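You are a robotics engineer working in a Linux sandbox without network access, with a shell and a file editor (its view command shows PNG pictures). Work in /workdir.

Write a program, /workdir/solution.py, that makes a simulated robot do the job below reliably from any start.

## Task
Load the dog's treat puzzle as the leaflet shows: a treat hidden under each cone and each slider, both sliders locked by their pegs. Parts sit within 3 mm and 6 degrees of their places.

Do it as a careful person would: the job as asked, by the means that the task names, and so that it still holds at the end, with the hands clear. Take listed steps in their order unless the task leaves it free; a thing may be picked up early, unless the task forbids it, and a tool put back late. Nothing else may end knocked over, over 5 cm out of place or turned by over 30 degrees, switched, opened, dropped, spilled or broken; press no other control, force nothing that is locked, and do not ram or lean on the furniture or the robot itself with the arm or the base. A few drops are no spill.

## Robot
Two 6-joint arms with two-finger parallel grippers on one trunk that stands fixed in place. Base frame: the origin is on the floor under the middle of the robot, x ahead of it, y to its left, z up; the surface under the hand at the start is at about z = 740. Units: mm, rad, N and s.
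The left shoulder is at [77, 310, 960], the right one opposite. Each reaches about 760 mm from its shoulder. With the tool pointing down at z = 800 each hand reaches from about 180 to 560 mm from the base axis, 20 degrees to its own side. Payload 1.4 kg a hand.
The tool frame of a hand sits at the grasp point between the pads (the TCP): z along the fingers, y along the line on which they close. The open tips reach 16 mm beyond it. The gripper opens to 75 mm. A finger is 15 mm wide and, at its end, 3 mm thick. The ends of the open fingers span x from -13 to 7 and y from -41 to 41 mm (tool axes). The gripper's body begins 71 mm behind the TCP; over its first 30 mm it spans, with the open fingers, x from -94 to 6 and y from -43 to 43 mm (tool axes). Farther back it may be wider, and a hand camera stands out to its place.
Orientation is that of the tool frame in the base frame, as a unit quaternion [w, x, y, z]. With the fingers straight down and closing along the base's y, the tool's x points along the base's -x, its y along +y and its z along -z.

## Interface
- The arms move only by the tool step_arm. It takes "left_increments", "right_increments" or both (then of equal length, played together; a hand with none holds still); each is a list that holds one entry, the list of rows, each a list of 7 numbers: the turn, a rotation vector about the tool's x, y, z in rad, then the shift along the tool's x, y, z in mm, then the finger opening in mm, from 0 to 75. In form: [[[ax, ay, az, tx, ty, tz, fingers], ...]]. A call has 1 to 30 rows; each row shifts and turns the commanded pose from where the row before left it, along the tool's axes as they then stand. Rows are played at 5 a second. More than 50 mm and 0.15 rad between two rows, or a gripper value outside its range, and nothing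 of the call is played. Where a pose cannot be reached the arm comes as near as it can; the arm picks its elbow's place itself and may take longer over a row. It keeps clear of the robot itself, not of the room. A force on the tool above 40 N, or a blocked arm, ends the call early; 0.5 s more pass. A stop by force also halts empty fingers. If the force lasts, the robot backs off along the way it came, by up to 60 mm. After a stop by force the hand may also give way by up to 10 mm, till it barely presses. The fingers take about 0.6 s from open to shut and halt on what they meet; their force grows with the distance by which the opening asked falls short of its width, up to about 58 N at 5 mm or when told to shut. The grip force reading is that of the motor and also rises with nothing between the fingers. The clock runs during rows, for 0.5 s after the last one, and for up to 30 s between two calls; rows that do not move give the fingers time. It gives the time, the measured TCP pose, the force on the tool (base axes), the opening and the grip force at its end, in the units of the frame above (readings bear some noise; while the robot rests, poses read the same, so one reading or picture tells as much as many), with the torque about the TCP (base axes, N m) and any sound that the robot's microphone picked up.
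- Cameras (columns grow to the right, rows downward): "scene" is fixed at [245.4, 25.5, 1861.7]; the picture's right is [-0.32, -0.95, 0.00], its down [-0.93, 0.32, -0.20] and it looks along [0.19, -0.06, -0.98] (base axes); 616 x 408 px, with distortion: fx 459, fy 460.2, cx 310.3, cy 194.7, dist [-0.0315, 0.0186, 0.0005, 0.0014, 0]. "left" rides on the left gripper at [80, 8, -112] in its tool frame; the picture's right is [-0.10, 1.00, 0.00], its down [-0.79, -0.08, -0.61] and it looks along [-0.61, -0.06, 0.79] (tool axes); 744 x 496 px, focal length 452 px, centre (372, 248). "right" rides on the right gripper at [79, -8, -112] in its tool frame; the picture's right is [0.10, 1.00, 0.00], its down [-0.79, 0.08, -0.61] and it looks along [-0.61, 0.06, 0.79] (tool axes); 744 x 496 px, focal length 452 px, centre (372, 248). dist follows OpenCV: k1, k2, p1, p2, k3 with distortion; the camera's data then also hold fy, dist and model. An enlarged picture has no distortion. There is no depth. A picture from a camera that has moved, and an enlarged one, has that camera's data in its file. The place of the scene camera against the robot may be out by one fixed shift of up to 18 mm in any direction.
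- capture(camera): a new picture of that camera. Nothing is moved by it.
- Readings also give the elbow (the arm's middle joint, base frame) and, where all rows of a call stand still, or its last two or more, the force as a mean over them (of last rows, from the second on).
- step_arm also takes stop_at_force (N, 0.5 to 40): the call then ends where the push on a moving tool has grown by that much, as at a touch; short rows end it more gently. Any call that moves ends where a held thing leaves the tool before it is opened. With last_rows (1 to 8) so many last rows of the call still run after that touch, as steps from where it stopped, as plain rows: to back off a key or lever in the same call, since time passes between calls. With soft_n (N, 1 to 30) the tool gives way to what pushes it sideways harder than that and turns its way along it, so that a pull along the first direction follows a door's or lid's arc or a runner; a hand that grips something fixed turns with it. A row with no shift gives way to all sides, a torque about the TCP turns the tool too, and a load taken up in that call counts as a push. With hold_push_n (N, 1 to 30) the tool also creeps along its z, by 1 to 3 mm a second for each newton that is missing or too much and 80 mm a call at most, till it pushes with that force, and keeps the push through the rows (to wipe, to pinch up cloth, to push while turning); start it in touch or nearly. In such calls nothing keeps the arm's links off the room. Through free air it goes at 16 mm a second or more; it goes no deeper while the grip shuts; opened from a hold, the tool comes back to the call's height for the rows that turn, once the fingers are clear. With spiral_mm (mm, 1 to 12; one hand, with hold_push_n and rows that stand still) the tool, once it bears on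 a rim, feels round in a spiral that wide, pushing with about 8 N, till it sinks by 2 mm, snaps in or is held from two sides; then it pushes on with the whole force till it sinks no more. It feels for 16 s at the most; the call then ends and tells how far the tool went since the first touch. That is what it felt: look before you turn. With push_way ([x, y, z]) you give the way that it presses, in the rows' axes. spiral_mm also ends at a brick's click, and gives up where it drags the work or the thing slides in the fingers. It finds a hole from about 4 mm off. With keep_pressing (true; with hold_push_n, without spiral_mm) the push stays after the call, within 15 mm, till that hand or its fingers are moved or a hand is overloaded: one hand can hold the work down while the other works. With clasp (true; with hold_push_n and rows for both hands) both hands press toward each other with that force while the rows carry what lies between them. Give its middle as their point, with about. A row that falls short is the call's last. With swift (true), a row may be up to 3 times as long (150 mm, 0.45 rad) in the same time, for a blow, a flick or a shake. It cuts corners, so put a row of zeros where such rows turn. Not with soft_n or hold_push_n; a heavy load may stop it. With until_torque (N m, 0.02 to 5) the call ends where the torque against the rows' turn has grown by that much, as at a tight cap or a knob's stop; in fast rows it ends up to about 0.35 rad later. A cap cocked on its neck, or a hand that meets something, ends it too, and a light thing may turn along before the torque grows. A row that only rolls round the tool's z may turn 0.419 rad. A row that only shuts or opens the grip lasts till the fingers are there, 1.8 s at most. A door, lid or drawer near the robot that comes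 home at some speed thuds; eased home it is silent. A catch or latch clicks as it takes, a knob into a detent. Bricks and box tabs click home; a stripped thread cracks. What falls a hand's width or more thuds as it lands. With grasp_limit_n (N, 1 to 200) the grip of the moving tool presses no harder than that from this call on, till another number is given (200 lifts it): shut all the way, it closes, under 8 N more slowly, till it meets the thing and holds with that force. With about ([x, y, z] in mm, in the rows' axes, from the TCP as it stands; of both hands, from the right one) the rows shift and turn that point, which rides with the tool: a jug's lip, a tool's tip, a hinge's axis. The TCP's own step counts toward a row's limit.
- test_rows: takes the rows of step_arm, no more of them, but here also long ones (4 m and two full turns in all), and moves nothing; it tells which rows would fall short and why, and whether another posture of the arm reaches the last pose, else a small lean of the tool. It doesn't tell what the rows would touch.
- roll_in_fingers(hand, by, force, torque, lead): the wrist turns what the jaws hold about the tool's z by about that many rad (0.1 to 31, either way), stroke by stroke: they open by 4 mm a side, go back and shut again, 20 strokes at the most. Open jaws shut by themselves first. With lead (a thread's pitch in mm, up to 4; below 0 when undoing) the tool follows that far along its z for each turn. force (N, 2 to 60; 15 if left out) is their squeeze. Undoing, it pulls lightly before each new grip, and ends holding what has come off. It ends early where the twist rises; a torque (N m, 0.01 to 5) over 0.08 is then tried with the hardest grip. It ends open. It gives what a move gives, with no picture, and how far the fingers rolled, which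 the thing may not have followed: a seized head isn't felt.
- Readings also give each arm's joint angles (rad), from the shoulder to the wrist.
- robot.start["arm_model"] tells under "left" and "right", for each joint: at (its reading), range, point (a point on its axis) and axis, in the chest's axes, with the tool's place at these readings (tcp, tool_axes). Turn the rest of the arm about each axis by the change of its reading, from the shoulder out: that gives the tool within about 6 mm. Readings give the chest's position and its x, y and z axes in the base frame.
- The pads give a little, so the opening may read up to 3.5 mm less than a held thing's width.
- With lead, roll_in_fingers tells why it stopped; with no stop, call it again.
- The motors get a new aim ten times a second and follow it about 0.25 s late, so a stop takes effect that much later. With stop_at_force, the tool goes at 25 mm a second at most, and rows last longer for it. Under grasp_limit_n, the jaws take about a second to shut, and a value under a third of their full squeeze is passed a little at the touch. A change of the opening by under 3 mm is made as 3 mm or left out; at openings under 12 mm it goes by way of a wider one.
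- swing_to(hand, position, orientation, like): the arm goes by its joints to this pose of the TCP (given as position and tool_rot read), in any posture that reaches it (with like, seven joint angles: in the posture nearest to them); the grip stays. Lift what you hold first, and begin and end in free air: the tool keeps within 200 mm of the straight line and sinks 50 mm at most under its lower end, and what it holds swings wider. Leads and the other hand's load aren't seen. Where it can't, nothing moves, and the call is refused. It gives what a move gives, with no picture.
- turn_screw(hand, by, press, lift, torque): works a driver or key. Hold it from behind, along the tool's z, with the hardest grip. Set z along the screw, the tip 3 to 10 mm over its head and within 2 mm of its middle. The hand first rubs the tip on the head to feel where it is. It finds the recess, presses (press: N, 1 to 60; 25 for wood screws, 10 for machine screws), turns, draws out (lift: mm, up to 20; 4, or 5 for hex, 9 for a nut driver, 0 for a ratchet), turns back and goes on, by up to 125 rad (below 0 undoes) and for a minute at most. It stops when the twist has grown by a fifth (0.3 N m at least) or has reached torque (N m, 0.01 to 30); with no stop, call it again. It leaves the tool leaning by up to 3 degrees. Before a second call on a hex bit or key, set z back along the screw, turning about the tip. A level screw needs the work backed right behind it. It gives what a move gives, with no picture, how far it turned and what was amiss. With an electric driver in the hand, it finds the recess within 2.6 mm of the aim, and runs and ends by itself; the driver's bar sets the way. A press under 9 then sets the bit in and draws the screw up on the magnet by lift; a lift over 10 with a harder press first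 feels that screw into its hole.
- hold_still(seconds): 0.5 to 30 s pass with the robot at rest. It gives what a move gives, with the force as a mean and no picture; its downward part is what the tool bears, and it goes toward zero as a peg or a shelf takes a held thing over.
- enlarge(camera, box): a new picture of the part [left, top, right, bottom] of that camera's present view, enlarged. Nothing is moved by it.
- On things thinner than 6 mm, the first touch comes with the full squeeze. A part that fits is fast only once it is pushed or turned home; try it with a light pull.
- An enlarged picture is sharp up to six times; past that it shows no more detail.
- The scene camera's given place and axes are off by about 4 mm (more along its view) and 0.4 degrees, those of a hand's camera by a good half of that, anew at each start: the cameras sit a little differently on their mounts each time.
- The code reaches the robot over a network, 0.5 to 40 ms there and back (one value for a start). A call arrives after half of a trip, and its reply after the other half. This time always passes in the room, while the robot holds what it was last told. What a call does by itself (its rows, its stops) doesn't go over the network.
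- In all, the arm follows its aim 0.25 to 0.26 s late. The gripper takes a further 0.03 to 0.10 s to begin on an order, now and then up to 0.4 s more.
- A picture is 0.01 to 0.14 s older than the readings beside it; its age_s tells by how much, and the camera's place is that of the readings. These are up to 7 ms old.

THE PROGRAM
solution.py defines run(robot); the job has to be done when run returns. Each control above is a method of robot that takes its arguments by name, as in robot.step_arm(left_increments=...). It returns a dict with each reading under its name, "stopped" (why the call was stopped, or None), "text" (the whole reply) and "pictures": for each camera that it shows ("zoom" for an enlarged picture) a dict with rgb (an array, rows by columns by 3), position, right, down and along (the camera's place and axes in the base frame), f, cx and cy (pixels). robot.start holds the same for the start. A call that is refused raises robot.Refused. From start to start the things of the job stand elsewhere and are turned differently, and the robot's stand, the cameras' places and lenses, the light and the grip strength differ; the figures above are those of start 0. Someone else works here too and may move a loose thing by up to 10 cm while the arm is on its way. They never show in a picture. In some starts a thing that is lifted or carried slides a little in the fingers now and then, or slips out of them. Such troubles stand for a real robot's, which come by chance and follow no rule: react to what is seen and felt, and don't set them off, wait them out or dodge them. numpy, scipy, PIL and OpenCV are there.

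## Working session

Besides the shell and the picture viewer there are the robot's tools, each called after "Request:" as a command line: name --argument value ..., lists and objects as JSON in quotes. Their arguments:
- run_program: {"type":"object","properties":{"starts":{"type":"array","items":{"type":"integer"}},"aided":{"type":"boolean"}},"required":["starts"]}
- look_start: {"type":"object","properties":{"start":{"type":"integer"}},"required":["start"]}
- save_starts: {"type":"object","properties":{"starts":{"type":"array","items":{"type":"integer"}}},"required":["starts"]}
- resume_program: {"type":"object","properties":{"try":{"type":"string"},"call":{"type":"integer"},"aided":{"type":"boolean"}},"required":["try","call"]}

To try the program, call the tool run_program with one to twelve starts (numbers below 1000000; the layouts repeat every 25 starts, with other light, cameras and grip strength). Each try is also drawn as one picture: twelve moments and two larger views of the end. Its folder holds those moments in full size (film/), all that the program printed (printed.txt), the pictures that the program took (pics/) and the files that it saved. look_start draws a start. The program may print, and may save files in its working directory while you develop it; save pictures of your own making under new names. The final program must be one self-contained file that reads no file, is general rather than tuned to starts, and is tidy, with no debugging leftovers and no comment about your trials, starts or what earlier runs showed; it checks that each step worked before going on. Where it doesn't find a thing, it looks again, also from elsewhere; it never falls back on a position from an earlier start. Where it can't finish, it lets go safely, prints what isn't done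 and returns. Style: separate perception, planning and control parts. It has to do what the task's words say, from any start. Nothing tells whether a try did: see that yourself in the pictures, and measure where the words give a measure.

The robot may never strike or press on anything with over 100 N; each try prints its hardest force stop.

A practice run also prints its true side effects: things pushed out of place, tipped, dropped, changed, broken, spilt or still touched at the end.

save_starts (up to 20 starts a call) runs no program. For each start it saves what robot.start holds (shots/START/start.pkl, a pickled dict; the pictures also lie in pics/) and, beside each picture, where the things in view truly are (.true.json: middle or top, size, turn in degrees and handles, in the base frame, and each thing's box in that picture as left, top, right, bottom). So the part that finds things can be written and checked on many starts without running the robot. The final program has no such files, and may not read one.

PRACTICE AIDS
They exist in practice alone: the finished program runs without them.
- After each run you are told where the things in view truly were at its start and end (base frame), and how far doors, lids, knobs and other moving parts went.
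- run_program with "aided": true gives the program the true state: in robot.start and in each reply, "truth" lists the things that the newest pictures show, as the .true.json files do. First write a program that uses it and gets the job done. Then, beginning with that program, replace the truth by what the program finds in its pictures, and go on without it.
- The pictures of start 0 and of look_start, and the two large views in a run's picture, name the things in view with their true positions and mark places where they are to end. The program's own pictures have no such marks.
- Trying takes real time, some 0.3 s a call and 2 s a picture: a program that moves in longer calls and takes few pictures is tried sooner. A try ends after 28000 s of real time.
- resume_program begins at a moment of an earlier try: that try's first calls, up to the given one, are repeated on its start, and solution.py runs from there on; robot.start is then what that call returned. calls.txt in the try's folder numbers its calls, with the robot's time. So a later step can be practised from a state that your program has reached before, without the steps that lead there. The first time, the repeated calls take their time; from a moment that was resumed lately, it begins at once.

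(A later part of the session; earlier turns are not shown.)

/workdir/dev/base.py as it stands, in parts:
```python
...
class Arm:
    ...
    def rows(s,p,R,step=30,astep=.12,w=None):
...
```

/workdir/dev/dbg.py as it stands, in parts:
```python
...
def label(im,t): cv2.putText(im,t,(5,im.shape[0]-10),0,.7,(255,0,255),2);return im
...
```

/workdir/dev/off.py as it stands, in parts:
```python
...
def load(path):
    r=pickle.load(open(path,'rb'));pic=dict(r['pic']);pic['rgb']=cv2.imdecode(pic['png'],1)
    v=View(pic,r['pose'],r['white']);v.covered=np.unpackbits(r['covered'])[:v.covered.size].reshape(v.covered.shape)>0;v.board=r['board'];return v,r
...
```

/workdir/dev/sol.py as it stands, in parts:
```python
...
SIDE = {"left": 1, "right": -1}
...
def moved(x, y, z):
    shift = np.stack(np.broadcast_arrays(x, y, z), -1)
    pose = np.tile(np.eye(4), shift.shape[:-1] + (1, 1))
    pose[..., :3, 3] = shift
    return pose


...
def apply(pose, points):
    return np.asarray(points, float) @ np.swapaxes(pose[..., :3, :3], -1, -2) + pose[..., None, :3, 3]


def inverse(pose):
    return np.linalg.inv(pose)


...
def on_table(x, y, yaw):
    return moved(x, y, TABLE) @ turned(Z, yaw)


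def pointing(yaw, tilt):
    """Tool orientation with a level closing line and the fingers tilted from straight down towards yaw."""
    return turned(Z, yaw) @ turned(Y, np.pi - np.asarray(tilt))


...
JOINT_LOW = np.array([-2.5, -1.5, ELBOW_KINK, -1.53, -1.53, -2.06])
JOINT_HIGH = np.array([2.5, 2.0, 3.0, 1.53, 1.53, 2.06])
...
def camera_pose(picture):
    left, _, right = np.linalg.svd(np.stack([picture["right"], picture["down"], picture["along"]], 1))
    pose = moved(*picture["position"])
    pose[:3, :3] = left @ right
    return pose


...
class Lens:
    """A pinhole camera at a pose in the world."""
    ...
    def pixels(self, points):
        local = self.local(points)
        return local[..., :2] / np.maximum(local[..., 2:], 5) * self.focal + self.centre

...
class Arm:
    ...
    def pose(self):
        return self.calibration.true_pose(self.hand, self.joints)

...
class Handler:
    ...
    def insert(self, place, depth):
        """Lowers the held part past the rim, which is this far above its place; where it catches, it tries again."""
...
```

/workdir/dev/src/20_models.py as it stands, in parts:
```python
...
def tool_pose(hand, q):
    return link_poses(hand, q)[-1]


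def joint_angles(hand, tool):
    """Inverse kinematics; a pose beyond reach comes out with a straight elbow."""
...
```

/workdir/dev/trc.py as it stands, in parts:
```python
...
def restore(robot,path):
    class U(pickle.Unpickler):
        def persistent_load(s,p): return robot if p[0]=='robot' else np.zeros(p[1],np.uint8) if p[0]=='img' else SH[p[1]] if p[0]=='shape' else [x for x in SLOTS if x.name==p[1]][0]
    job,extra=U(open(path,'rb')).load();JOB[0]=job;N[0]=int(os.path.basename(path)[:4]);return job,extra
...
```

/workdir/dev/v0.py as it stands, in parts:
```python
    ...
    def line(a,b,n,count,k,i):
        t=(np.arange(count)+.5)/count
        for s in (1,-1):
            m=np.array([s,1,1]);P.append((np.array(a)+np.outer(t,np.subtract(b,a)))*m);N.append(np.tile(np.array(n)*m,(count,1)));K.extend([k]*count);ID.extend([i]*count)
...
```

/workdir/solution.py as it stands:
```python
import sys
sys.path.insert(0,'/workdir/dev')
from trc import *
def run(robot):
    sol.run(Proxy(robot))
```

```bash
cd /workdir/dev; cat src/70_job.py; cat trc.py; cat build.py; cat off.py; cat e2.py; cat ed.py; nproc
```

```text
# ---------------------------------------------------------------- control: the job

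MOST_STEPS, MOST_SETBACKS, MOST_CORRECTIONS, MOST_SEARCHES = 100, 10, 4, 2


class Job:
    """Surveys the table and carries out one step at a time until the puzzle is loaded."""

    def __init__(self, robot):
        self.scene, self.world, self.calibration = SceneCamera(robot), World(), Calibration()
        self.planner = Planner(self.world, self.calibration)
        self.handlers = {hand: Handler(Arm(robot, hand, self.calibration), self.world, self.planner) for hand in SIDE}
        self.parked, self.calibrated, self.corrections, self.vain_searches = set(), set(), Counter(), 0
        self.working = self.reached_for = None

    def use(self, hand):
        self.park(but=hand)
        self.parked.discard(hand)
        self.working = self.handlers[hand]
        return self.working

    def park(self, but=None):
        """Takes the hands out of the way; one that holds a part waits low over the table."""
        for hand in sorted(set(SIDE) - self.parked - {but}):
            handler = self.handlers[hand]
            handler.retreat()
            if handler.held:
                handler.travel(self.planner.waiting_pose(hand), rest=1)
                handler.check_width()
            else:
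                handler.travel(self.planner.parking_poses(hand, self.scene.pose[:3, 3])[0], rest=1)
                self.parked.add(hand)

    def look(self, points):
        view = self.scene.look(points)
        for hand, handler in self.handlers.items():
            view.covered |= view.silhouette(arm_pieces(hand, self.calibration.true_joints(hand, handler.arm.pose)), np.eye(4))
        return view

    def survey(self):
        self.park()
        view = self.look(grid(*zip(WORK_LOW, WORK_HIGH), [TABLE, TABLE + 100]))
        self.locate_board(view)
        if self.reached_for:
            self.inspect_slots()
        self.list_things(self.world.mask(view, 2))

    def locate_board(self, view):
        world, leaflet = self.world, find_leaflet(view)
        world.leaflet = world.leaflet if leaflet is None else leaflet
        if world.leaflet is not None:
            view.covered |= view.silhouette(LEAFLET.pieces, world.leaflet)
        fit = find_board(view, [0.005, 0.005, 0.1, 15, 15, 12 if world.board is None else 0.1])
        if fit is None:
            raise Setback("the board is not to be seen")
        if world.board is None:
            view.pose = self.scene.pose = raised(self.scene.pose, TABLE - fit.pose[2, 3])
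        world.board = on_table(*fit.pose[:2, 3], heading(fit.pose))

    def inspect_slots(self):
        """Finds which slots hold their parts, and how; what is covered or out of sight counts as unchanged."""
        world = self.world
        view = self.look(apply(world.board, BOARD.block.pieces[0] * (1.08, 1.1, 1.8)))
        view.board = fit_board(view, world.board, [0.002, 0.002, 0.004, 1, 1, 0.1], (6, 4, 3, 2, 2)).pose
        for slot in sorted(SLOTS, key=lambda slot: slot.cover is not None):
            around = apply(view.board @ world.placed.get(slot, slot.home), circle(slot.shape.radius, slot.shape.height, 8))
            if slot.cover not in world.placed and not view.lookup(view.covered, view.pixels(around), True).any():
                world.placed[slot] = find_in_slot(view, slot)
                if world.placed[slot] is None:
                    del world.placed[slot]

    def list_things(self, view):
        """Lists the loose parts; where too few show, those known from before are taken to be still there."""
        world = self.world
        before, world.loose = world.loose, [thing for shape in SHAPES for thing in find_things(view, shape)]
        world.add([thing for thing in before if thing is not self.reached_for and world.missing(thing.shape)])
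        world.hidden = view.lookup(view.covered, view.pixels(TABLE_SPOTS), True) | ~view.shows(TABLE_SPOTS)

    def calibrate(self, hand):
        """Calibrates an arm against the board, which has to stay put meanwhile."""
        board = self.world.board
        self.calibration.forget(hand)
        self.use(hand).calibrate()
        self.survey()
        if length(apply(self.world.board, BOARD.outline) - apply(board, BOARD.outline)).max() < 3:
            self.calibrated.add(hand)

    def search(self):
        """Looks over the table with the hands' cameras until no part is missing."""
        self.vain_searches += 1
        for hand, pose in self.planner.search_views(12):
            self.use(hand).look_around(pose)
            if not any(map(self.world.missing, SHAPES)):
                self.vain_searches = 0
                break

    def correct(self, slot):
        self.corrections[slot] += 1
        if slot.shape is TREAT:
            hand, touch = self.planner.stroking(slot)
            self.use(hand).centre_treat(slot, touch)
        else:
            hand, grip = self.planner.sliding(slot)
            self.use(hand).reach_slider(slot, grip)
            self.use(hand).slide(slot)

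    def carry_out(self, transfer):
        handler = self.use(transfer.hand)
        if not handler.held:
            self.reached_for = transfer.thing
            handler.pick(transfer.thing, transfer.grip)
        if transfer.slot:
            handler.place(transfer.slot)
        else:
            handler.set_down(transfer.spot)

    def next_step(self):
        """What is to be done next, or None."""
        for hand, handler in self.handlers.items():
            if hand not in self.calibrated:
                return partial(self.calibrate, hand)
            if handler.held:
                return partial(self.carry_out, self.planner.onward(hand, handler.held))
        if any(map(self.world.missing, SHAPES)) and self.vain_searches < MOST_SEARCHES:
            return self.search
        for shape in SHAPES:
            for slot in self.world.askew(shape):
                if shape in (TREAT, SLIDER) and self.corrections[slot] < MOST_CORRECTIONS:
                    return partial(self.correct, slot)
            if self.world.vacant(shape):
                return partial(self.carry_out, self.planner.next_transfer(shape))
        return None

    def step(self):
        """Looks at the scene and does one step; tells whether there was one to do."""
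        self.working = None
        self.survey()
        action = self.next_step()
        if action:
            action()
        return action is not None

    def do(self):
        setbacks = 0
        for _ in range(MOST_STEPS):
            try:
                if not self.step():
                    break
                setbacks = 0
            except Setback as setback:
                print(f"Looking again: {setback}.")
                if self.working:
                    self.planner.mishaps.append((self.working.hand, self.working.arm.pose))
                setbacks += 1
                if setbacks == MOST_SETBACKS:
                    break
        self.finish()

    def finish(self):
        """Puts down whatever is still held, clears the hands and tells what is not done."""
        for handler in self.handlers.values():
            if handler.held:
                with suppress(Setback):
                    handler.let_go()
        with suppress(Setback):
            self.park()
        undone = [f"the {slot.name} is not in its place" for slot in SLOTS
                  if slot not in self.world.placed or length(self.world.offset(slot)) > 3]
        print("Not done: " + "; ".join(undone) + "." if undone else "The puzzle is loaded.")


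def run(robot):
    Job(robot).do()
"""debug monkeypatches"""
from dbg import *
import sol,time,os
LOG=open('log.txt','w',buffering=1);N=[0];TR=[None];REC={}
D=np.array([57.3,57.3,57.3,1,1,1])
def log(*a): print(f'[{N[0]}]',*a,file=LOG)
class Proxy:
    verbose=0
    def __init__(s,r): s.r=r;s.start=r.start;s.Refused=r.Refused
    def __getattr__(s,name):
        f=getattr(s.r,name)
        def g(**k):
            r=f(**k);N[0]+=1
            if 'truth' in r: TR[0]=r['truth']
            if name=='step_arm':
                h='left' if 'left_increments' in k else 'right';rows=k[h+'_increments'][0]
                o={a:b for a,b in k.items() if 'incr' not in a}
                s.last=f"  step {h[0]} n={len(rows)} t={r['time_s']:.0f} {o or ''} F={np.array(r[h+'_contact_force'])} w={r[h+'_width']} g={r[h+'_grasp_force']}"+(f" STOP {r['stopped']}" if r['stopped'] else '')
                extra=[l for l in r['text'].split('\n') if not l.startswith(('left','right','time_s','chest'))]
                extra+=[l for l in r['text'].split('\n') if 'out of reach' in l]
                if extra: log('  TEXT',' / '.join(extra)[:400])
                if getattr(s,'verbose',0): log(r['text'],[k for k in r])
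            return r
        return g
def wrap(obj,name,after=None,before=None):
    f=getattr(obj,name)
    def g(*a,**k):
        if before: before(*a,**k)
        r=f(*a,**k)
        if after: after(r,*a,**k)
        return r
    setattr(obj,name,g)
os.makedirs('d',exist_ok=True)
def sv(name,im): cv2.imwrite(f'd/{N[0]:04d}_{name}.jpg',im,[1,88])
def rec(kind,view,**k):
    pickle.dump(dict(kind=kind,n=N[0],pic=view.pic,pose=view.pose,white=view.white,covered=np.packbits(view.covered),board=view.board,**k),open(f'd/{N[0]:04d}_{kind}.pkl','wb'))
def a_view(r,self,picture,pose,white): self.pic={k:picture[k] for k in ('f','cx','cy')};self.pic['png']=cv2.imencode('.png',picture['rgb'])[1];self.white=white
wrap(View,'__init__',a_view)
wrap(Arm,'play',lambda r,s,*a,**k:log(s.robot.last,'lag',(s.reading-s.command)[:3,3],'q',np.degrees(s.joints).round()))
def a_part(f,view,shape,guess,doubt,*a,**k):
    log(f' fit {shape.name} {f.matched}/{f.expected}',change_between(guess,f.pose)*D,'at',f.pose[:3,3]);sv(shape.name,label(draw_part(view,shape,f.pose),str(N[0])));rec('part',view,shape=shape.name,guess=guess,doubt=doubt,fit=f.pose)
wrap(sol,'fit_part',a_part)
def a_board(f,view,guess,doubt,*a,**k):
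    if view.eye[2]>1200: return
    log(f' fit board {f.matched}/{f.expected}',change_between(guess,f.pose)*D);sv('board',label(draw_board(view,f.pose),str(N[0])));rec('board',view,guess=guess,doubt=doubt,fit=f.pose)
wrap(sol,'fit_board',a_board)
wrap(sol,'slide_onto',lambda r,v,sh,g,*a:(log(' slide',(r[0]-g)[:3,3],round(r[1],2)),sv('look',draw_part(v,sh,r[0])),rec('look',v,shape=sh.name,guess=g)))
wrap(sol,'fingertip_shift',lambda r,v,tool,o:(log(' tips',r),sv('tips',bgr(v)),rec('tips',v,tool=tool,opening=o)))
def tilt(g): return int(round(np.degrees(np.arctan2(-g[2,0],-g[2,2]))))
wrap(Planner,'next_transfer',lambda t,s,*a,**k:log('TRANSFER',t and (t.hand,t.thing.shape.name,t.thing.pose[:3,3],'tilt',tilt(t.grip),t.slot and t.slot.name,round(t.cost,2))))
def a_held(r,s,*a,**k):
    if s.held is None: return
    h=s.held.pose;p=s.arm.pose@h;o=''
    if s.board is not None: b=inverse(s.board)@p;o=f'on board {b[:3,3]} axis {b[:2,2]*57.3} yaw {np.degrees(heading(b)):.1f}'
    log('  held',h[:3,3],'ax',h[:3,2],o)
wrap(Handler,'check_held',a_held)
def truth_on_board():
    T=TR[0] or [];b=[t for t in T if 'board' in t['name']]
    if not b: return
    B=on_table(*b[0]['centre'][:2],np.radians(b[0]['yaw']));o=[]
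    for t in T:
        p=apply(inverse(B),[t['centre']])[0]
        if t is not b[0] and abs(p[0])<170 and abs(p[1])<110: o.append(f"{t['name'].split()[-1]} {p.round(1)} t{t['tilt']}")
    log('  TRUTH board',b[0]['centre'],b[0]['yaw'],'; '.join(o))
def a_survey(r,s,*a,**k):
    w=s.world;log('SURVEY board',w.board[:2,3],np.degrees(heading(w.board)).round(1),[(t.shape.name[0],*t.pose[:2,3].round().astype(int).tolist()) for t in w.loose],'placed',' '.join(f'{x.shape.name[0]}{w.offset(x).round(1)}' for x in w.placed));truth_on_board()
wrap(Job,'survey',a_survey)
def odd():
    o=[(t['name'].split()[-1],t['centre'],t['tilt']) for t in TR[0] or [] if t.get('tilt',0)>8]
    if o: log('  TILTED',o)
wrap(Job,'survey',lambda *a:odd())
wrap(SceneCamera,'look',lambda v,s,p:(sv('scene',bgr(v)),rec('scene',v)))
wrap(Handler,'look_around',lambda r,s,p:log('LOOK_AROUND',s.hand,p[:3,3],[(t.shape.name[0],*t.pose[:3,3].round().astype(int).tolist()) for t in s.world.loose]))
for n in ('pick','place','set_down','release','align','insert','slide','centre_treat','reach_slider'): wrap(Handler,n,before=lambda s,*a,n=n,**k:log(n.upper()))
_init=Setback.__init__
def _sb(s,*a): log('SETBACK',*a);_init(s,*a)
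Setback.__init__=_sb
def ready(job,hands):
    for h in hands:
        for k in range(3):
            job.park();job.survey()
            try: job.calibrate(h);break
            except Setback: pass

def a_meas(p,s,shape,*a,**k):
    if s.board is not None and s.held is None: b=inverse(s.board)@p;log(f'  free {shape.name} on board {b[:3,3]} axis {b[:2,2]*57.3} yaw {np.degrees(heading(b)):.1f}')
wrap(Handler,'measure',a_meas)

JOB=[None]
wrap(Job,'__init__',lambda r,s,*a:JOB.__setitem__(0,s))
class Pk(pickle.Pickler):
    def persistent_id(s,o):
        if isinstance(o,Proxy): return ('robot',0)
        if isinstance(o,Slot): return ('slot',o.name)
        if isinstance(o,Shape): return ('shape',o.name)
        if isinstance(o,np.ndarray) and o.ndim==3 and o.dtype==np.uint8: return ('img',o.shape)
def snap(tag,*extra):
    os.makedirs('state',exist_ok=True);Pk(open(f'state/{N[0]:04d}_{tag}.pkl','wb')).dump((JOB[0],extra))
def restore(robot,path):
    class U(pickle.Unpickler):
        def persistent_load(s,p): return robot if p[0]=='robot' else np.zeros(p[1],np.uint8) if p[0]=='img' else SH[p[1]] if p[0]=='shape' else [x for x in SLOTS if x.name==p[1]][0]
    job,extra=U(open(path,'rb')).load();JOB[0]=job;N[0]=int(os.path.basename(path)[:4]);return job,extra
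wrap(Job,'step',before=lambda s:snap('step'))
wrap(Handler,'place',before=lambda s,slot:snap('place',s,slot),after=lambda r,s,slot:snap('placed',s,slot))

def a_seat(f,view,slot,place):
    shape=slot.shape
    b=inverse(view.board)@f.pose;cov=coverage(view,shape,f.pose);who='scene' if view.eye[2]>1200 else 'hand'
    log(f' seated {who} {shape.name} {f.matched}/{f.expected} score {f.score:.0f} cov {cov:.2f}',b[:3,3],np.degrees(heading(b)).round(1));
    if who=='hand': sv('seat'+who,label(draw_part(view,shape,f.pose,draw_board(view,view.board)),str(N[0])));rec('seat'+who,view,shape=shape.name,slot=slot.name,place=place,fit=f.pose)
wrap(sol,'fit_seated',a_seat)
wrap(Planner,'stroking',lambda r,s,slot:log('STROKING',slot.name,r[0],tilt(r[1]),np.degrees(bearing(r[1])).round()))
wrap(Planner,'sliding',lambda r,s,slot:log('SLIDING',slot.name,r[0],tilt(r[1]),np.degrees(bearing(r[1])).round()))
import glob,sys
src=''.join(open(f).read() for f in sorted(glob.glob('/workdir/dev/src/[0-9]*.py'))).rstrip()+'\n'
open('/workdir/dev/sol.py','w').write(src)
if len(sys.argv)>1:
    if sys.argv[1]=='final': open('/workdir/solution.py','w').write(src)
    else: open('/workdir/solution.py','w').write("import sys\nsys.path.insert(0,'/workdir/dev')\n"+open('/workdir/dev/'+sys.argv[1]+'.py').read())
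from dbg import *
import glob,os,time,sol
def load(path):
    r=pickle.load(open(path,'rb'));pic=dict(r['pic']);pic['rgb']=cv2.imdecode(pic['png'],1)
    v=View(pic,r['pose'],r['white']);v.covered=np.unpackbits(r['covered'])[:v.covered.size].reshape(v.covered.shape)>0;v.board=r['board'];return v,r
def recs(run,kind): return sorted(glob.glob(f'/workdir/runs/{run}*/d/*_{kind}.pkl'))
from trc import *
def run(robot):
    sol.run(Proxy(robot))
def edit(p,*pairs):
    p='/workdir/dev/'+p;s=open(p).read()
    for a,b in pairs:
        assert s.count(a)==1,(p,a,s.count(a))
        s=s.replace(a,b)
    open(p,'w').write(s)
def between(p,a,b,new):
    p='/workdir/dev/'+p;s=open(p).read();i=s.index(a);j=s.index(b,i) if b else len(s);open(p,'w').write(s[:i]+new+s[j:])
2
```

```bash
cd /workdir/dev; sed -n 85,100p src/30_perception.py; cat /tmp/a7.py | head -60; cat dbg.py; ls /workdir/shots | tr '\n' ' '; ls /workdir/runs | tail -14 | tr '\n' ' '
```

```text
        self.covered = np.zeros(hue.shape, bool)
        self.board = None

    def shows(self, points):
        """Which of these points are not hidden by the board, if its pose in this view is known."""
        if self.board is None:
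            return np.ones(len(points), bool)
        to_board = inverse(self.board)
        return BOARD.shown(apply(to_board, points), apply(to_board, [self.eye])[0])

    def profiles(self, pixels, normals, reach):
        """Colours along short lines across the edges, at half-pixel steps."""
        steps = np.arange(-reach - 4, reach + 4.01, 0.5)
        lines = (pixels[:, None] + normals[:, None] * steps[:, None]).astype(np.float32)
        if not len(lines):
            return lines, np.zeros(lines.shape[:2] + (3,))
import sys; sys.path.insert(0,'/workdir/dev')
from dbg import *
from sol import *
data=pickle.load(open('/tmp/sight.pkl','rb'))
def torques(hand,q):
    up,el,wr,tool=link_poses(hand,q)
    sw=turned(Z,q[:,0])
    def lever(p,o): return np.einsum('ni,ni->n',(p-o),sw[:,:3,0])
    pu,pe,pw=up[:,:3,3],el[:,:3,3],wr[:,:3,3];ph=apply(tool,[(-44,0,-110)])[:,0]
    cu,cf=(pu+pe)/2,(pe+pw)/2
    t4=1.0*lever(ph,pw);t3=1.0*lever(ph,pe)+1.0*lever(cf,pe);t2=1.0*lever(ph,pu)+1.0*lever(cf,pu)+1.2*lever(cu,pu)
    j5=wr@moved(0,0,74);t5=np.einsum('ni,ni->n',j5[:,:3,0],np.cross(ph-j5[:,:3,3],-UP))
    return np.stack([0*t2,t2/1000,t3/600,t4/150,t5/150,0*t2],1)
def fk(hand,q,L):
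    q=q.T
    upper=moved(*shoulder(hand)+L[4:7])@turned(Z,q[0])@moved(20,0,0)@turned(Y,q[1])
    elbow=upper@moved(0,0,264+L[0])@turned(Y,q[2])
    wrist=elbow@moved(-60,0,245+L[1])@turned(Y,q[3])
    return wrist@moved(0,0,74+L[2])@turned(X,q[4])@turned(Z,q[5])@moved(44,0,166.3)
names=dict(base=(3,30.),off=(6,.04),shift=(3,2.),rot=(3,.004),grav=(6,.02),gain=(6,.02),L=(7,4.),harm=(12,.01))
def model(use,rows,verbose=False):
    hand=rows[0]['hand'];q=np.array([r['q'] for r in rows]);rel=np.array([r['rel'] for r in rows])
    BT=np.array([r['BT'] for r in rows]);BS=np.array([r['B'] for r in rows]);tq=torques(hand,q)
    def unpack(x):
        p={};i=0
        for k,(n,s) in names.items():
            if k in use: p[k]=x[i:i+n]*s;i+=n
            else: p[k]=np.zeros(n)
        return p,x[i:]*[.4,.4,.4,.3]
    def res(x,raw=False):
        p,b=unpack(x)
        T=on_table(BT[:,0]+b[0],BT[:,1]+b[1],np.radians(BS[:,2]+b[3]))@rel;T[:,2,3]+=b[2]
        P=fk(hand,q+p['off']+p['grav']*tq+p['gain']*(q-q.mean(0))+p['harm'][:6]*np.sin(2*q)+p['harm'][6:]*np.cos(2*q),p['L']+np.r_[0,0,0,0,p['base']])@nudged(np.eye(4),np.r_[p['rot'],p['shift']])
        d=T[:,:3,3]-P[:,:3,3];a=Rotation.from_matrix(T[:,:3,:3]@P[:,:3,:3].swapaxes(1,2)).as_rotvec()*57.3
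        if raw: return d,a
        return np.r_[d.ravel()/1.2,a.ravel()/.2,x]
    n=sum(names[k][0] for k in use)+4
    x=least_squares(res,np.zeros(n),loss='soft_l1').x
    d,a=res(x,True);return np.sqrt((d**2).mean()),np.sqrt((a**2).mean()),unpack(x)[0]
groups={}
for r in data: groups.setdefault((r['s'],r['hand']),[]).append(r)

res={}
for use in (('base','off','shift','rot'),('base','off','shift','rot','grav')):
    print(use);tot=[]
    for k,rows in groups.items():
        if len(rows)<25: continue
        d,a,p=model(use,rows);tot.append((d,a));res[k]=p
        print('  ',k,len(rows),round(d,2),round(a,2),'off',np.degrees(p['off']).round(1),'sh',p['shift'].round(1),'base',p['base'].round(1),np.degrees(p['grav']).round(1))
    print(np.mean(tot,0))
    def f(x,raw=False):
        o=[]
        for (s,h),p in res.items():
            T=moved(x[0],x[1]*SIDE[h],x[2])@pointing(x[3]*SIDE[h],x[4]);q=joint_angles(h,T)
            tq=torques(h,q[None])[0]
            e=(tool_pose(h,q+p['off']+p['grav']*tq)@moved(*p['shift']))[:3,3]+p['base']-T[:3,3];o.append(e)
        return np.array(o) if raw else np.ravel(o)
    r=least_squares(f,[400,200,850,0,0],x_scale=[100,100,100,.3,.3]);print(r.x.round(2));print(f(r.x,True).round(1).T)
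    for x in ([400,200,850,0,0],[400,300,850,0,0],[400,100,800,0,0],[300,300,950,0,0]): print(x,np.sqrt((f(x,True)**2).mean(0)).round(1))
from sol import *
import pickle
np.set_printoptions(precision=2,suppress=True,linewidth=170)
def bgr(view): return np.ascontiguousarray(np.clip(255*(view.image[...,::-1]/255.)**.75,0,255).astype(np.uint8))
def dots(im,px,col,r=16):
    for p in px:
        if np.abs(p).max()<3000: cv2.circle(im,tuple(np.rint(p*16).astype(int).tolist()),r,col,-1,cv2.LINE_AA,4)
    return im
def draw_part(view,shape,pose,im=None):
    im=bgr(view) if im is None else im
    P,px,n,o=part_edges(view,shape,pose);dots(im,px[o],(0,255,0));return dots(im,px[~o],(255,255,0))
def draw_board(view,pose,im=None):
    im=bgr(view) if im is None else im
    P,px,n,o=board_edges(view,pose);return dots(im,px,(255,0,0))
def label(im,t): cv2.putText(im,t,(5,im.shape[0]-10),0,.7,(255,0,255),2);return im
SH={'treat':TREAT,'cone':CONE,'peg':PEG,'slider':SLIDER}
0 1 10 11 2 3 4 5 6 7 8 9 029_start5 029_start6 030_start10 030_start11 030_start2 030_start25 030_start26 030_start3 030_start30 030_start4 030_start6 030_start7 030_start8 030_start9 
```

```bash
cd /workdir/dev; cp -r src /workdir/dev/src_030; cat > src/35_calibration.py <<'EOF'
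# ---------------------------------------------------------------- perception: where the hands truly are

class Calibration:
    """Maps joint readings to true tool poses in the scene camera's frame, learnt from what the hand cameras see.

    Each arm has six joint offsets, a shift of its tool and a shift of its base; a last shift is shared by both.
    The offsets are taken to leave the tool's position unchanged in the middle of the arm's range.
    """
    ARM_DOUBT = np.concatenate([np.radians([0.6, 0.8, 1.0, 3.0, 2.2, 2.6]), [1.5, 1.5, 2.5], [2.5] * 3])
    DOUBT = np.concatenate([ARM_DOUBT, ARM_DOUBT, [9.0, 9.0, 2.0]])
    MIDDLE = {hand: joint_angles(hand, moved(400, 280 * side, 860) @ pointing(0, 0)) for hand, side in SIDE.items()}

    def __init__(self):
        self.errors = np.zeros(len(self.DOUBT))
        self.sightings = {hand: [] for hand in SIDE}

    def _parts(self, hand, errors=None):
        """The shift of an arm's base, its joint offsets and the shift of its tool."""
        errors = self.errors if errors is None else errors
        offsets, tool, base = np.split(errors[:12] if hand == "left" else errors[12:24], [6, 9])
        middle = self.MIDDLE[hand]
        base = base + errors[24:] - (tool_pose(hand, middle + offsets) - tool_pose(hand, middle))[:3, 3]
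        return moved(*base), offsets, moved(*tool)

    def true_pose(self, hand, q, errors=None):
        base, offsets, tool = self._parts(hand, errors)
        return base @ tool_pose(hand, q + offsets) @ tool

    def true_joints(self, hand, pose):
        base, _, tool = self._parts(hand)
        return joint_angles(hand, inverse(base) @ pose @ inverse(tool))

    def read_joints(self, hand, pose):
        """The joint readings at which the tool truly has this pose."""
        return self.true_joints(hand, pose) - self._parts(hand)[1]

    def room(self, hand, q):
        """How far the joints are from their limits at these readings, whether the readings are right or not."""
        offsets = self._parts(hand)[1]
        return np.minimum(q + np.minimum(offsets, 0) - JOINT_LOW, JOINT_HIGH - q - np.maximum(offsets, 0))

    def forget(self, hand):
        self.sightings[hand] = []

    def learn(self, hand, q, seen, known, doubt):
        """Takes in points, as the hand saw them under the present mapping and as the scene camera knows them."""
        in_tool = apply(inverse(self.true_pose(hand, q)), seen)
        self.sightings[hand] += [np.concatenate([q, a, b, doubt]) for a, b in zip(in_tool, known)]
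        tables = {name: np.array(rows) for name, rows in self.sightings.items() if rows}

        def misfit(scaled):
            gaps = [(apply(self.true_pose(name, rows[:, :6], scaled * self.DOUBT), rows[:, None, 6:9])[:, 0]
                     - rows[:, 9:12]) / rows[:, 12:] for name, rows in tables.items()]
            gaps = np.vstack(gaps).ravel()
            return np.concatenate([gaps / (1 + (gaps / 3) ** 2) ** 0.25, scaled])

        self.errors = least_squares(misfit, self.errors / self.DOUBT, max_nfev=15).x * self.DOUBT


EOF
python3 build.py; python3 - <<'EOF'
import pickle
d=pickle.load(open('/tmp/sight.pkl','rb'));print(d[0].keys());
for r in d[:8]: print(r['s'],r['hand'],r['n'] if 'n' in r else '',r['B'],r['BT'],r['q'].round(2))
EOF
```

```text
dict_keys(['s', 'hand', 'q', 'rel', 'B', 'BT', 'n'])
10 left 67 [617.22 -59.99 -90.6 ] [619. -71. -91.] [-0.5   0.95  1.01  0.59  0.04  0.11]
10 left 70 [617.22 -59.99 -90.6 ] [619. -71. -91.] [-0.5   0.99  1.11  0.45  0.04  0.11]
10 left 73 [617.22 -59.99 -90.6 ] [619. -71. -91.] [-0.5   1.02  1.13  0.4   0.04  0.11]
10 left 88 [617.23 -59.99 -90.6 ] [619. -71. -91.] [-0.5   0.95  1.06  0.53  0.05  0.1 ]
10 left 90 [617.23 -59.99 -90.6 ] [619. -71. -91.] [-0.49  0.99  1.2   0.35  0.05  0.11]
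10 left 94 [617.23 -59.99 -90.6 ] [619. -71. -91.] [-0.49  0.99  1.13  0.41  0.06  0.11]
10 left 97 [617.23 -59.99 -90.6 ] [619. -71. -91.] [-0.49  1.03  1.11  0.38  0.06  0.11]
10 left 101 [617.23 -59.99 -90.6 ] [619. -71. -91.] [-0.49  0.97  1.16  0.37  0.05  0.11]
```

```bash
cd /workdir/dev; cat > /tmp/c1.py <<'EOF'
import sys,os; sys.path.insert(0,'/workdir/dev');os.chdir('/tmp')
from trc import *
import glob
data=pickle.load(open('/tmp/sight.pkl','rb'))
for s in sorted({r['s'] for r in data},key=int):
    f=sorted(glob.glob(f'/workdir/runs/030_start{s}/state/*_step.pkl'))[-1]
    job,_=restore(None,f);old=job.calibration
    c=Calibration();c.sightings=old.sightings
    h=[h for h in SIDE if old.sightings[h]][0];row=c.sightings[h].pop()
    c.learn(h,row[:6],apply(c.true_pose(h,row[:6]),[row[6:9]]),[row[9:12]],row[12:])
    for hand in SIDE:
        rows=[r for r in data if r['s']==s and r['hand']==hand]
        if len(rows)<5: continue
        q=np.array([r['q'] for r in rows]);rel=np.array([r['rel'] for r in rows]);B=np.array([r['B'] for r in rows])
        T=on_table(B[:,0],B[:,1],np.radians(B[:,2]))@rel;P=c.true_pose(hand,q)
        d=T[:,:3,3]-P[:,:3,3];a=Rotation.from_matrix(T[:,:3,:3]@P[:,:3,:3].swapaxes(1,2)).as_rotvec()*57.3
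        print(s,hand,len(rows),'mean',d.mean(0).round(1),'sd',d.std(0).round(1),'max',np.abs(d).max().round(1),'ang',np.sqrt((a**2).mean(0)).round(2),'frame',c.errors[24:].round(1),'true',(B-np.array([r['BT'] for r in rows])).mean(0).round(1)[:2])
EOF
python3 /tmp/c1.py
```

```text
2 left 8 mean [ 1.9 -1.4  0.5] sd [0.6 1.3 1.7] max 4.3 ang [0.23 0.12 0.27] frame [-6.7 11.3  0.2] true [-5.2  8.9]
2 right 52 mean [ 0.1 -0.6 -0.7] sd [0.8 0.7 0.4] max 2.5 ang [0.15 0.2  0.19] frame [-6.7 11.3  0.2] true [-5.2  8.9]
3 left 12 mean [-0.8 -1.  -0.2] sd [0.8 0.9 0.4] max 2.2 ang [0.3  0.1  0.11] frame [-10.1  -0.3   0. ] true [-8.1 -0.2]
3 right 56 mean [ 0.2  0.4 -0.6] sd [1.2 1.  0.5] max 2.8 ang [0.14 0.16 0.23] frame [-10.1  -0.3   0. ] true [-8.1 -0.4]
4 left 9 mean [-0.2  0.4 -1.4] sd [0.7 0.5 1.2] max 2.6 ang [0.23 0.14 0.41] frame [-6.1 13.  -0.1] true [-3.3 11.5]
4 right 49 mean [ 0.5 -2.1 -0.9] sd [0.8 1.4 0.7] max 4.7 ang [0.21 0.19 0.13] frame [-6.1 13.  -0.1] true [-3.4 11.5]
6 left 15 mean [ 1.2 -0.5 -0.7] sd [1.2 1.  1.7] max 4.7 ang [0.29 0.12 0.22] frame [-2.  11.2 -0.1] true [0.2 9.7]
6 right 37 mean [2.  0.2 0.2] sd [1.9 1.9 0.7] max 6.6 ang [0.28 0.21 0.27] frame [-2.  11.2 -0.1] true [0.2 9.7]
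7 left 15 mean [-0.4 -0.2 -0.6] sd [0.8 0.5 0.8] max 2.7 ang [0.3  0.09 0.22] frame [-2.5 -4.1 -0.1] true [-1.  -5.1]
7 right 49 mean [ 0.3  0.7 -0. ] sd [0.6 1.3 0.3] max 3.9 ang [0.42 0.21 0.17] frame [-2.5 -4.1 -0.1] true [-1.1 -5.1]
8 left 36 mean [ 1.  -0.5  0.7] sd [0.8 1.3 0.6] max 2.7 ang [0.2  0.18 0.24] frame [-6.8  1.4  0.1] true [-4.2 -0.1]
8 right 30 mean [1.  2.9 2.3] sd [1.2 1.3 0.7] max 4.6 ang [0.22 0.3  0.18] frame [-6.8  1.4  0.1] true [-4.2 -0.1]
9 left 31 mean [-0.5  1.4 -1.5] sd [1.  1.1 1.2] max 3.5 ang [0.51 0.27 0.17] frame [-1.2  5.6 -0.1] true [2.2 6.1]
9 right 63 mean [-0.4 -0.8  0.2] sd [1.2 1.1 0.6] max 4.3 ang [0.25 0.18 0.15] frame [-1.2  5.6 -0.1] true [2.2 6.1]
10 left 30 mean [-2.   1.8 -0.8] sd [1.3 1.5 0.8] max 4.7 ang [0.2  0.1  0.16] frame [-4.7  9.6  0.3] true [-1.8 11. ]
10 right 20 mean [-11.6  -5.4  -1.9] sd [8.  4.6 1.4] max 21.7 ang [0.1  0.21 0.22] frame [-4.7  9.6  0.3] true [-1.8 11. ]
25 left 16 mean [ 1.6  0.5 -0.9] sd [1.3 0.8 1. ] max 3.2 ang [0.3  0.14 0.21] frame [-3.4 -1.6  0.6] true [-1.2 -2.7]
25 right 34 mean [-0.1  0.5 -0.8] sd [1.  1.2 0.7] max 2.5 ang [0.16 0.17 0.19] frame [-3.4 -1.6  0.6] true [-1.2 -2.7]
26 left 28 mean [ 1.2  0.8 -0.2] sd [1.  1.2 0.7] max 2.6 ang [0.33 0.18 0.16] frame [-6.9  9.9  0.5] true [-3.   9.7]
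26 right 71 mean [ 1.   0.6 -0.8] sd [0.8 2.  1.4] max 4.0 ang [0.23 0.18 0.15] frame [-6.9  9.9  0.5] true [-3.   9.7]
30 left 14 mean [2.8 1.5 0.3] sd [1.2 0.6 0.4] max 5.9 ang [0.11 0.16 0.1 ] frame [ 2.7  3.4 -0.1] true [3.8 1.4]
30 right 30 mean [ 0.2 -0.4 -0.4] sd [0.5 1.2 0.5] max 3.1 ang [0.17 0.27 0.15] frame [ 2.7  3.4 -0.1] true [3.8 1.4]
```

```bash
cd /workdir/dev; cat > /tmp/t1.py <<'EOF'
import sys,os; sys.path.insert(0,'/workdir/dev');os.chdir('/tmp')
from dbg import *
ims=[]
for s in range(12):
    st=pickle.load(open(f'/workdir/shots/{s}/start.pkl','rb'));pic=st['pictures']['scene']
    lens=Lens(pic,camera_pose(pic))
    xs,ys=np.meshgrid(np.arange(1050,100,-3.),np.arange(700,-950,-3.),indexing='ij')
    P=np.stack([xs,ys,xs*0+740],-1);px=lens.pixels(P).astype(np.float32)
    im=cv2.remap(pic['rgb'][...,::-1],px[...,0],px[...,1],1);im=np.ascontiguousarray(im)
    for y in (-600,-810): cv2.line(im,(int((700-y)/3),0),(int((700-y)/3),12),(0,0,255),1)
    ims.append(label(im,str(s)))
cv2.imwrite('/tmp/m.png',np.vstack([np.hstack(ims[i:i+3]) for i in range(0,12,3)]))
EOF
rm -f /tmp/m.png; python3 /tmp/t1.py
```

```text
(no output)
```

View /tmp/m.png

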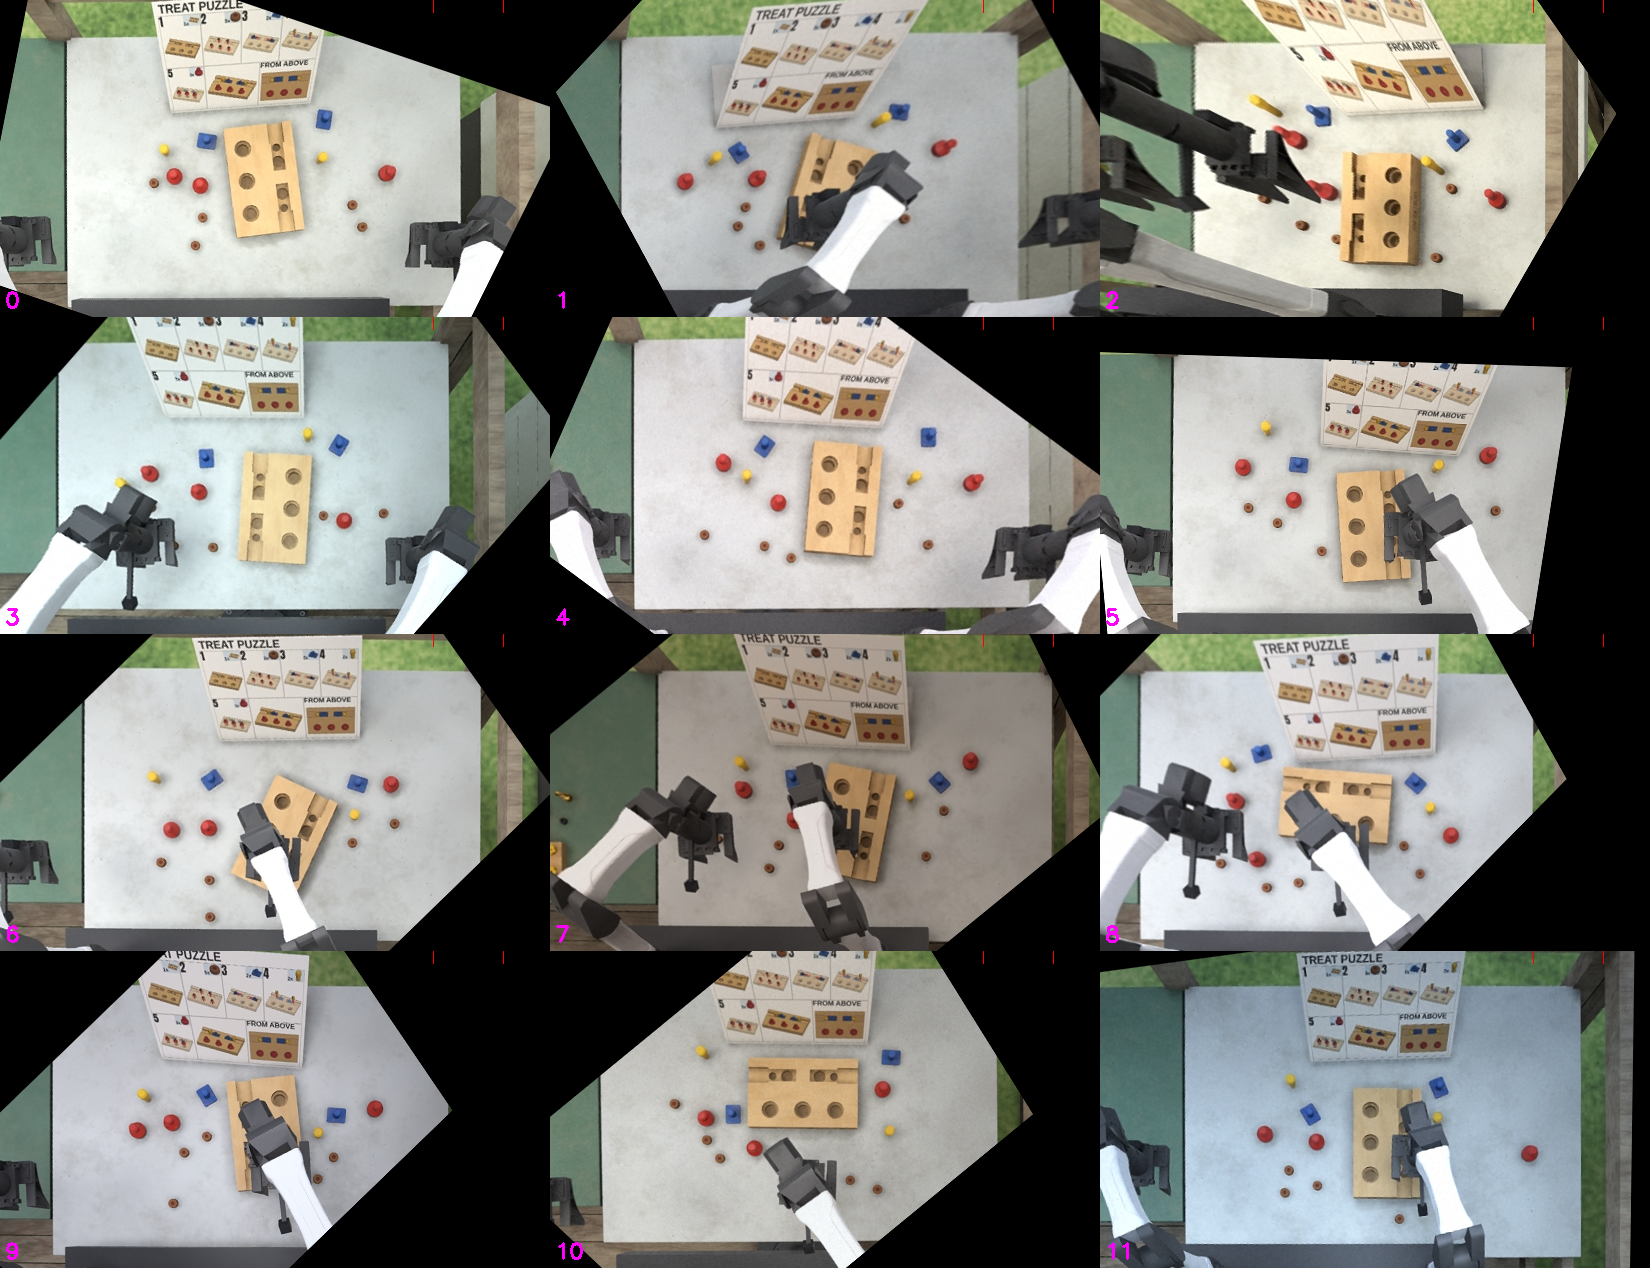

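```bash
cd /workdir/runs; grep -n "TRANSFER\|SETBACK" 030_start10/log.txt | cut -c1-150 | head -50; grep -n "TRANSFER\|SETBACK" 030_start4/log.txt | cut -c1-150 | head -30
```

```text
31:[43] TRANSFER ('left', 'treat', array([483.35, 230.45, 740.  ]), 'tilt', 30, 'treat under cone 1', np.float64(1.0))
35:[45] SETBACK the treat is not where it should be
40:[55] TRANSFER ('left', 'treat', array([591.22, 325.95, 740.  ]), 'tilt', 30, 'treat under cone 1', np.float64(1.0))
115:[127] TRANSFER ('right', 'treat', array([ 336.66, -280.13,  740.  ]), 'tilt', 25, 'treat under cone 3', np.float64(1.11))
152:[160] TRANSFER ('left', 'treat', array([505.38, 305.04, 740.  ]), 'tilt', 40, 'treat under cone 2', np.float64(1.51))
192:[193] TRANSFER ('right', 'treat', array([ 364.19, -198.69,  740.  ]), 'tilt', 45, 'treat under slider 2', np.float64(1.91))
235:[230] TRANSFER ('right', 'treat', array([428.64, 190.15, 740.  ]), 'tilt', 50, 'treat under slider 1', np.float64(3.23))
300:[284] SETBACK the treat is not where it should be
303:[286] SETBACK the right arm's move ended early (right hand out of reach, approached as far as the arm can)
316:[300] SETBACK the treat is not where it should be
329:[312] SETBACK the treat is not where it should be
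342:[324] SETBACK the treat is not where it should be
368:[350] TRANSFER ('right', 'treat', array([357.01, 124.98, 740.  ]), 'tilt', 50, 'treat under slider 1', np.float64(3.86))
414:[390] SETBACK the treat is not where it should be
440:[421] TRANSFER ('left', 'treat', array([361.27, 125.56, 740.  ]), 'tilt', 50, 'treat under slider 1', np.float64(4.0))
502:[471] TRANSFER ('right', 'slider', array([ 730.8, -321.8,  740. ]), 'tilt', 50, 'slider 2', np.float64(2.04))
505:[472] SETBACK the right arm's move ended early (stopped in row 15 (right hand): the force on the tool passed its limit at 40 N (the readings are f
515:[481] TRANSFER ('right', 'slider', array([ 730.8, -321.8,  740. ]), 'tilt', 50, 'slider 2', np.float64(2.04))
530:[491] SETBACK the slider is not where it should be
545:[504] TRANSFER ('right', 'slider', array([ 730.8, -321.8,  740. ]), 'tilt', 50, 'slider 2', np.float64(2.69))
560:[514] SETBACK the slider is not where it should be
564:[516] SETBACK the right arm's move ended early (stopped in row 15 (right hand): the force on the tool passed its limit at 45 N (the readings are f
566:[517] SETBACK the right arm's move ended early (stopped in row 5 (right hand): the force on the tool passed its limit at 44 N (the readings are fr
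568:[518] SETBACK the right arm's move ended early (stopped in row 15 (right hand): the arm was blocked; the commanded pose is now the measured one)
570:[519] SETBACK the right arm's move ended early (stopped in row 3 (right hand): the force on the tool passed its limit at 40 N (the readings are fr
572:[520] SETBACK the right arm's move ended early (stopped in row 30 (right hand): the arm was blocked; the commanded pose is now the measured one)
584:[531] TRANSFER ('left', 'slider', array([560.76, 152.04, 740.  ]), 'tilt', 25, None, np.float64(3.82))
625:[556] TRANSFER ('left', 'slider', array([272.07, -49.73, 740.  ]), 'tilt', 55, 'slider 1', np.float64(2.56))
645:[567] SETBACK the slider cannot be put there as it is held
683:[594] TRANSFER ('left', 'slider', array([ 366.07, -171.3 ,  740.  ]), 'tilt', 55, 'slider 1', np.float64(2.56))
768:[644] TRANSFER ('right', 'slider', array([ 750.22, -322.65,  740.  ]), 'tilt', 55, 'slider 2', np.float64(4.65))
771:[645] SETBACK the right arm's move ended early (stopped in row 14 (right hand): the force on the tool passed its limit at 42 N (the readings are f
781:[654] TRANSFER ('right', 'slider', array([ 750.22, -322.65,  740.  ]), 'tilt', 55, 'slider 2', np.float64(4.65))
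784:[655] SETBACK the right arm's move ended early (stopped in row 13 (right hand): the force on the tool passed its limit at 40 N (the readings are f
794:[664] TRANSFER ('right', 'slider', array([ 750.22, -322.65,  740.  ]), 'tilt', 55, 'slider 2', np.float64(4.65))
797:[665] SETBACK the right arm's move ended early (stopped in row 13 (right hand): the force on the tool passed its limit at 42 N (the readings are f
807:[674] TRANSFER ('right', 'slider', array([ 750.22, -322.65,  740.  ]), 'tilt', 55, 'slider 2', np.float64(4.65))
810:[675] SETBACK the right arm's move ended early (stopped in row 12 (right hand): the force on the tool passed its limit at 40 N (the readings are f
820:[684] TRANSFER ('right', 'slider', array([ 750.22, -322.65,  740.  ]), 'tilt', 55, 'slider 2', np.float64(4.65))
823:[685] SETBACK the right arm's move ended early (stopped in row 12 (right hand): the force on the tool passed its limit at 41 N (the readings are f
833:[694] TRANSFER ('right', 'slider', array([ 750.22, -322.65,  740.  ]), 'tilt', 55, 'slider 2', np.float64(4.65))
836:[695] SETBACK the right arm's move ended early (stopped in row 13 (right hand): the force on the tool passed its limit at 41 N (the readings are f
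846:[704] TRANSFER ('right', 'slider', array([ 750.22, -322.65,  740.  ]), 'tilt', 55, 'slider 2', np.float64(4.65))
849:[705] SETBACK the right arm's move ended early (stopped in row 13 (right hand): the force on the tool passed its limit at 42 N (the readings are f
859:[714] TRANSFER ('right', 'slider', array([ 750.22, -322.65,  740.  ]), 'tilt', 55, 'slider 2', np.float64(4.65))
862:[715] SETBACK the right arm's move ended early (stopped in row 12 (right hand): the force on the tool passed its limit at 41 N (the readings are f
872:[724] TRANSFER ('right', 'slider', array([ 750.22, -322.65,  740.  ]), 'tilt', 55, 'slider 2', np.float64(4.65))
875:[725] SETBACK the right arm's move ended early (stopped in row 13 (right hand): the force on the tool passed its limit at 41 N (the readings are f
885:[734] TRANSFER ('right', 'slider', array([ 750.22, -322.65,  740.  ]), 'tilt', 55, 'slider 2', np.float64(4.65))
888:[735] SETBACK the right arm's move ended early (stopped in row 13 (right hand): the force on the tool passed its limit at 40 N (the readings are f
31:[44] TRANSFER ('right', 'treat', array([363.99,  58.76, 740.  ]), 'tilt', 10, 'treat under slider 2', np.float64(0.72))
35:[47] SETBACK the treat is not where it should be
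40:[58] TRANSFER ('right', 'treat', array([ 490.14, -342.15,  740.  ]), 'tilt', 10, 'treat under slider 2', np.float64(0.72))
76:[91] TRANSFER ('right', 'treat', array([328.45, -21.79, 740.  ]), 'tilt', 10, 'treat under cone 2', np.float64(0.75))
125:[134] TRANSFER ('right', 'treat', array([ 366.96, -431.41,  740.  ]), 'tilt', 15, 'treat under slider 1', np.float64(0.75))
181:[180] TRANSFER ('left', 'treat', array([398.53, 239.48, 740.  ]), 'tilt', 25, 'treat under cone 3', np.float64(0.86))
247:[241] TRANSFER ('right', 'treat', array([278.61,  27.21, 740.  ]), 'tilt', 30, 'treat under cone 1', np.float64(1.0))
341:[326] TRANSFER ('right', 'slider', array([ 689.71, -433.39,  740.  ]), 'tilt', 50, 'slider 1', np.float64(0.54))
409:[378] TRANSFER ('left', 'slider', array([664.72,  57.26, 740.  ]), 'tilt', 55, 'slider 2', np.float64(1.83))
481:[435] TRANSFER ('right', 'peg', array([ 558.18, -381.18,  740.  ]), 'tilt', 25, 'peg behind slider 1', np.float64(0.34))
536:[478] TRANSFER ('left', 'peg', array([562.61, 111.33, 740.  ]), 'tilt', 45, 'peg behind slider 2', np.float64(0.65))
757:[615] SETBACK the peg does not go in
812:[655] TRANSFER ('right', 'cone', array([491.05,  17.36, 740.  ]), 'tilt', 25, 'cone 2', np.float64(0.05))
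864:[695] TRANSFER ('right', 'cone', array([ 550.49, -560.89,  740.  ]), 'tilt', 30, 'cone 1', np.float64(0.09))
890:[714] SETBACK the board is not where it should be
946:[755] TRANSFER ('left', 'cone', array([612.46, 181.13, 740.  ]), 'tilt', 60, 'cone 1', np.float64(1.25))
957:[764] SETBACK the left arm's move ended early (stopped in row 7 (left hand): the held thing left the tool; the commanded pose is now the measured 
960:[766] SETBACK the cone is not in the fingers
971:[775] TRANSFER ('left', 'cone', array([608.45, 178.36, 740.  ]), 'tilt', 60, 'cone 1', np.float64(1.35))
982:[784] SETBACK the left arm's move ended early (stopped in row 7 (left hand): the held thing left the tool; the commanded pose is now the measured 
985:[786] SETBACK the cone is not in the fingers
996:[795] TRANSFER ('left', 'cone', array([599.89, 185.25, 740.  ]), 'tilt', 60, 'cone 1', np.float64(1.7))
1012:[807] SETBACK the board is not where it should be
1027:[819] SETBACK the board is not where it should be
1042:[831] SETBACK the board is not where it should be
1057:[843] SETBACK the board is not where it should be
1072:[854] SETBACK the cone is not where it should be
1075:[856] SETBACK the left arm's move ended early (stopped in row 17 (left hand): the held thing left the tool; the commanded pose is now the measure
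```

```bash
cd /workdir/dev; cat slips.py; python3 slips.py 030 2>&1 | cut -c1-200 | head -60
```

```text
import re,sys,glob,numpy as np
np.set_printoptions(precision=1,suppress=True)
for d in sorted(glob.glob(f'/workdir/runs/{sys.argv[1]}_*')):
    last=None;o=[];what=''
    for l in open(d+'/log.txt'):
        if l.rstrip().endswith('PICK'): last=None
        m=re.search(r"TRANSFER \('\w+', '(\w+)",l)
        if m: what=m[1]
        m=re.match(r'\[(\d+)\]   held \[(.*?)\] ax \[(.*?)\]',l)
        if m:
            v=np.array((m[2]+' '+m[3]).split(),float)
            if last is not None and (np.abs(v-last)[:3].max()>1.5 or np.abs(v-last)[3:].max()>.04): o.append(f'{m[1]} {what} {(v-last)[:3]} {(v-last)[3:]*57}')
            last=v
    print(d.split('/')[-1],o)
030_start10 ['260 treat [-0.9 -0.  -1.5] [ 0.6 -0.6 -0.6]', '386 treat [-0.5 -0.2 -1.8] [ 0. -0.  0.]']
030_start11 []
030_start2 ['100 treat [-1.3  0.1  1.8] [0.6 0.  0. ]']
030_start25 ['144 treat [-1.2  0.2  1.6] [ 0.6  0.  -0.6]', '276 treat [-1.2  0.1  1.7] [0. 0. 0.]']
030_start26 ['237 treat [-1.4 -0.2  1.9] [ 0.6  0.  -0.6]', '570 peg [-0.1 -0.1  2.3] [0. 0. 0.]', '579 peg [ 1.4  0.1 -2.1] [-0.6  0.   1.1]', '582 peg [0.7 0.  3. ] [ 0.   0.6 -0.6]', '647 peg [-0.2
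030_start3 []
030_start30 []
030_start4 ['109 treat [-1.2  0.1  1.6] [ 0.6  0.  -0.6]', '197 treat [-1.1 -0.2  1.6] [0.6 0.  0. ]', '513 peg [ 3.   0.1 -3.3] [ 0.6  0.  -0.6]', '712 cone [ 1.4 -0.   1.5] [-0.6  0.   0. ]']
030_start6 []
030_start7 []
030_start8 []
030_start9 ['183 treat [-1.2  0.   1.7] [0. 0. 0.]']
```

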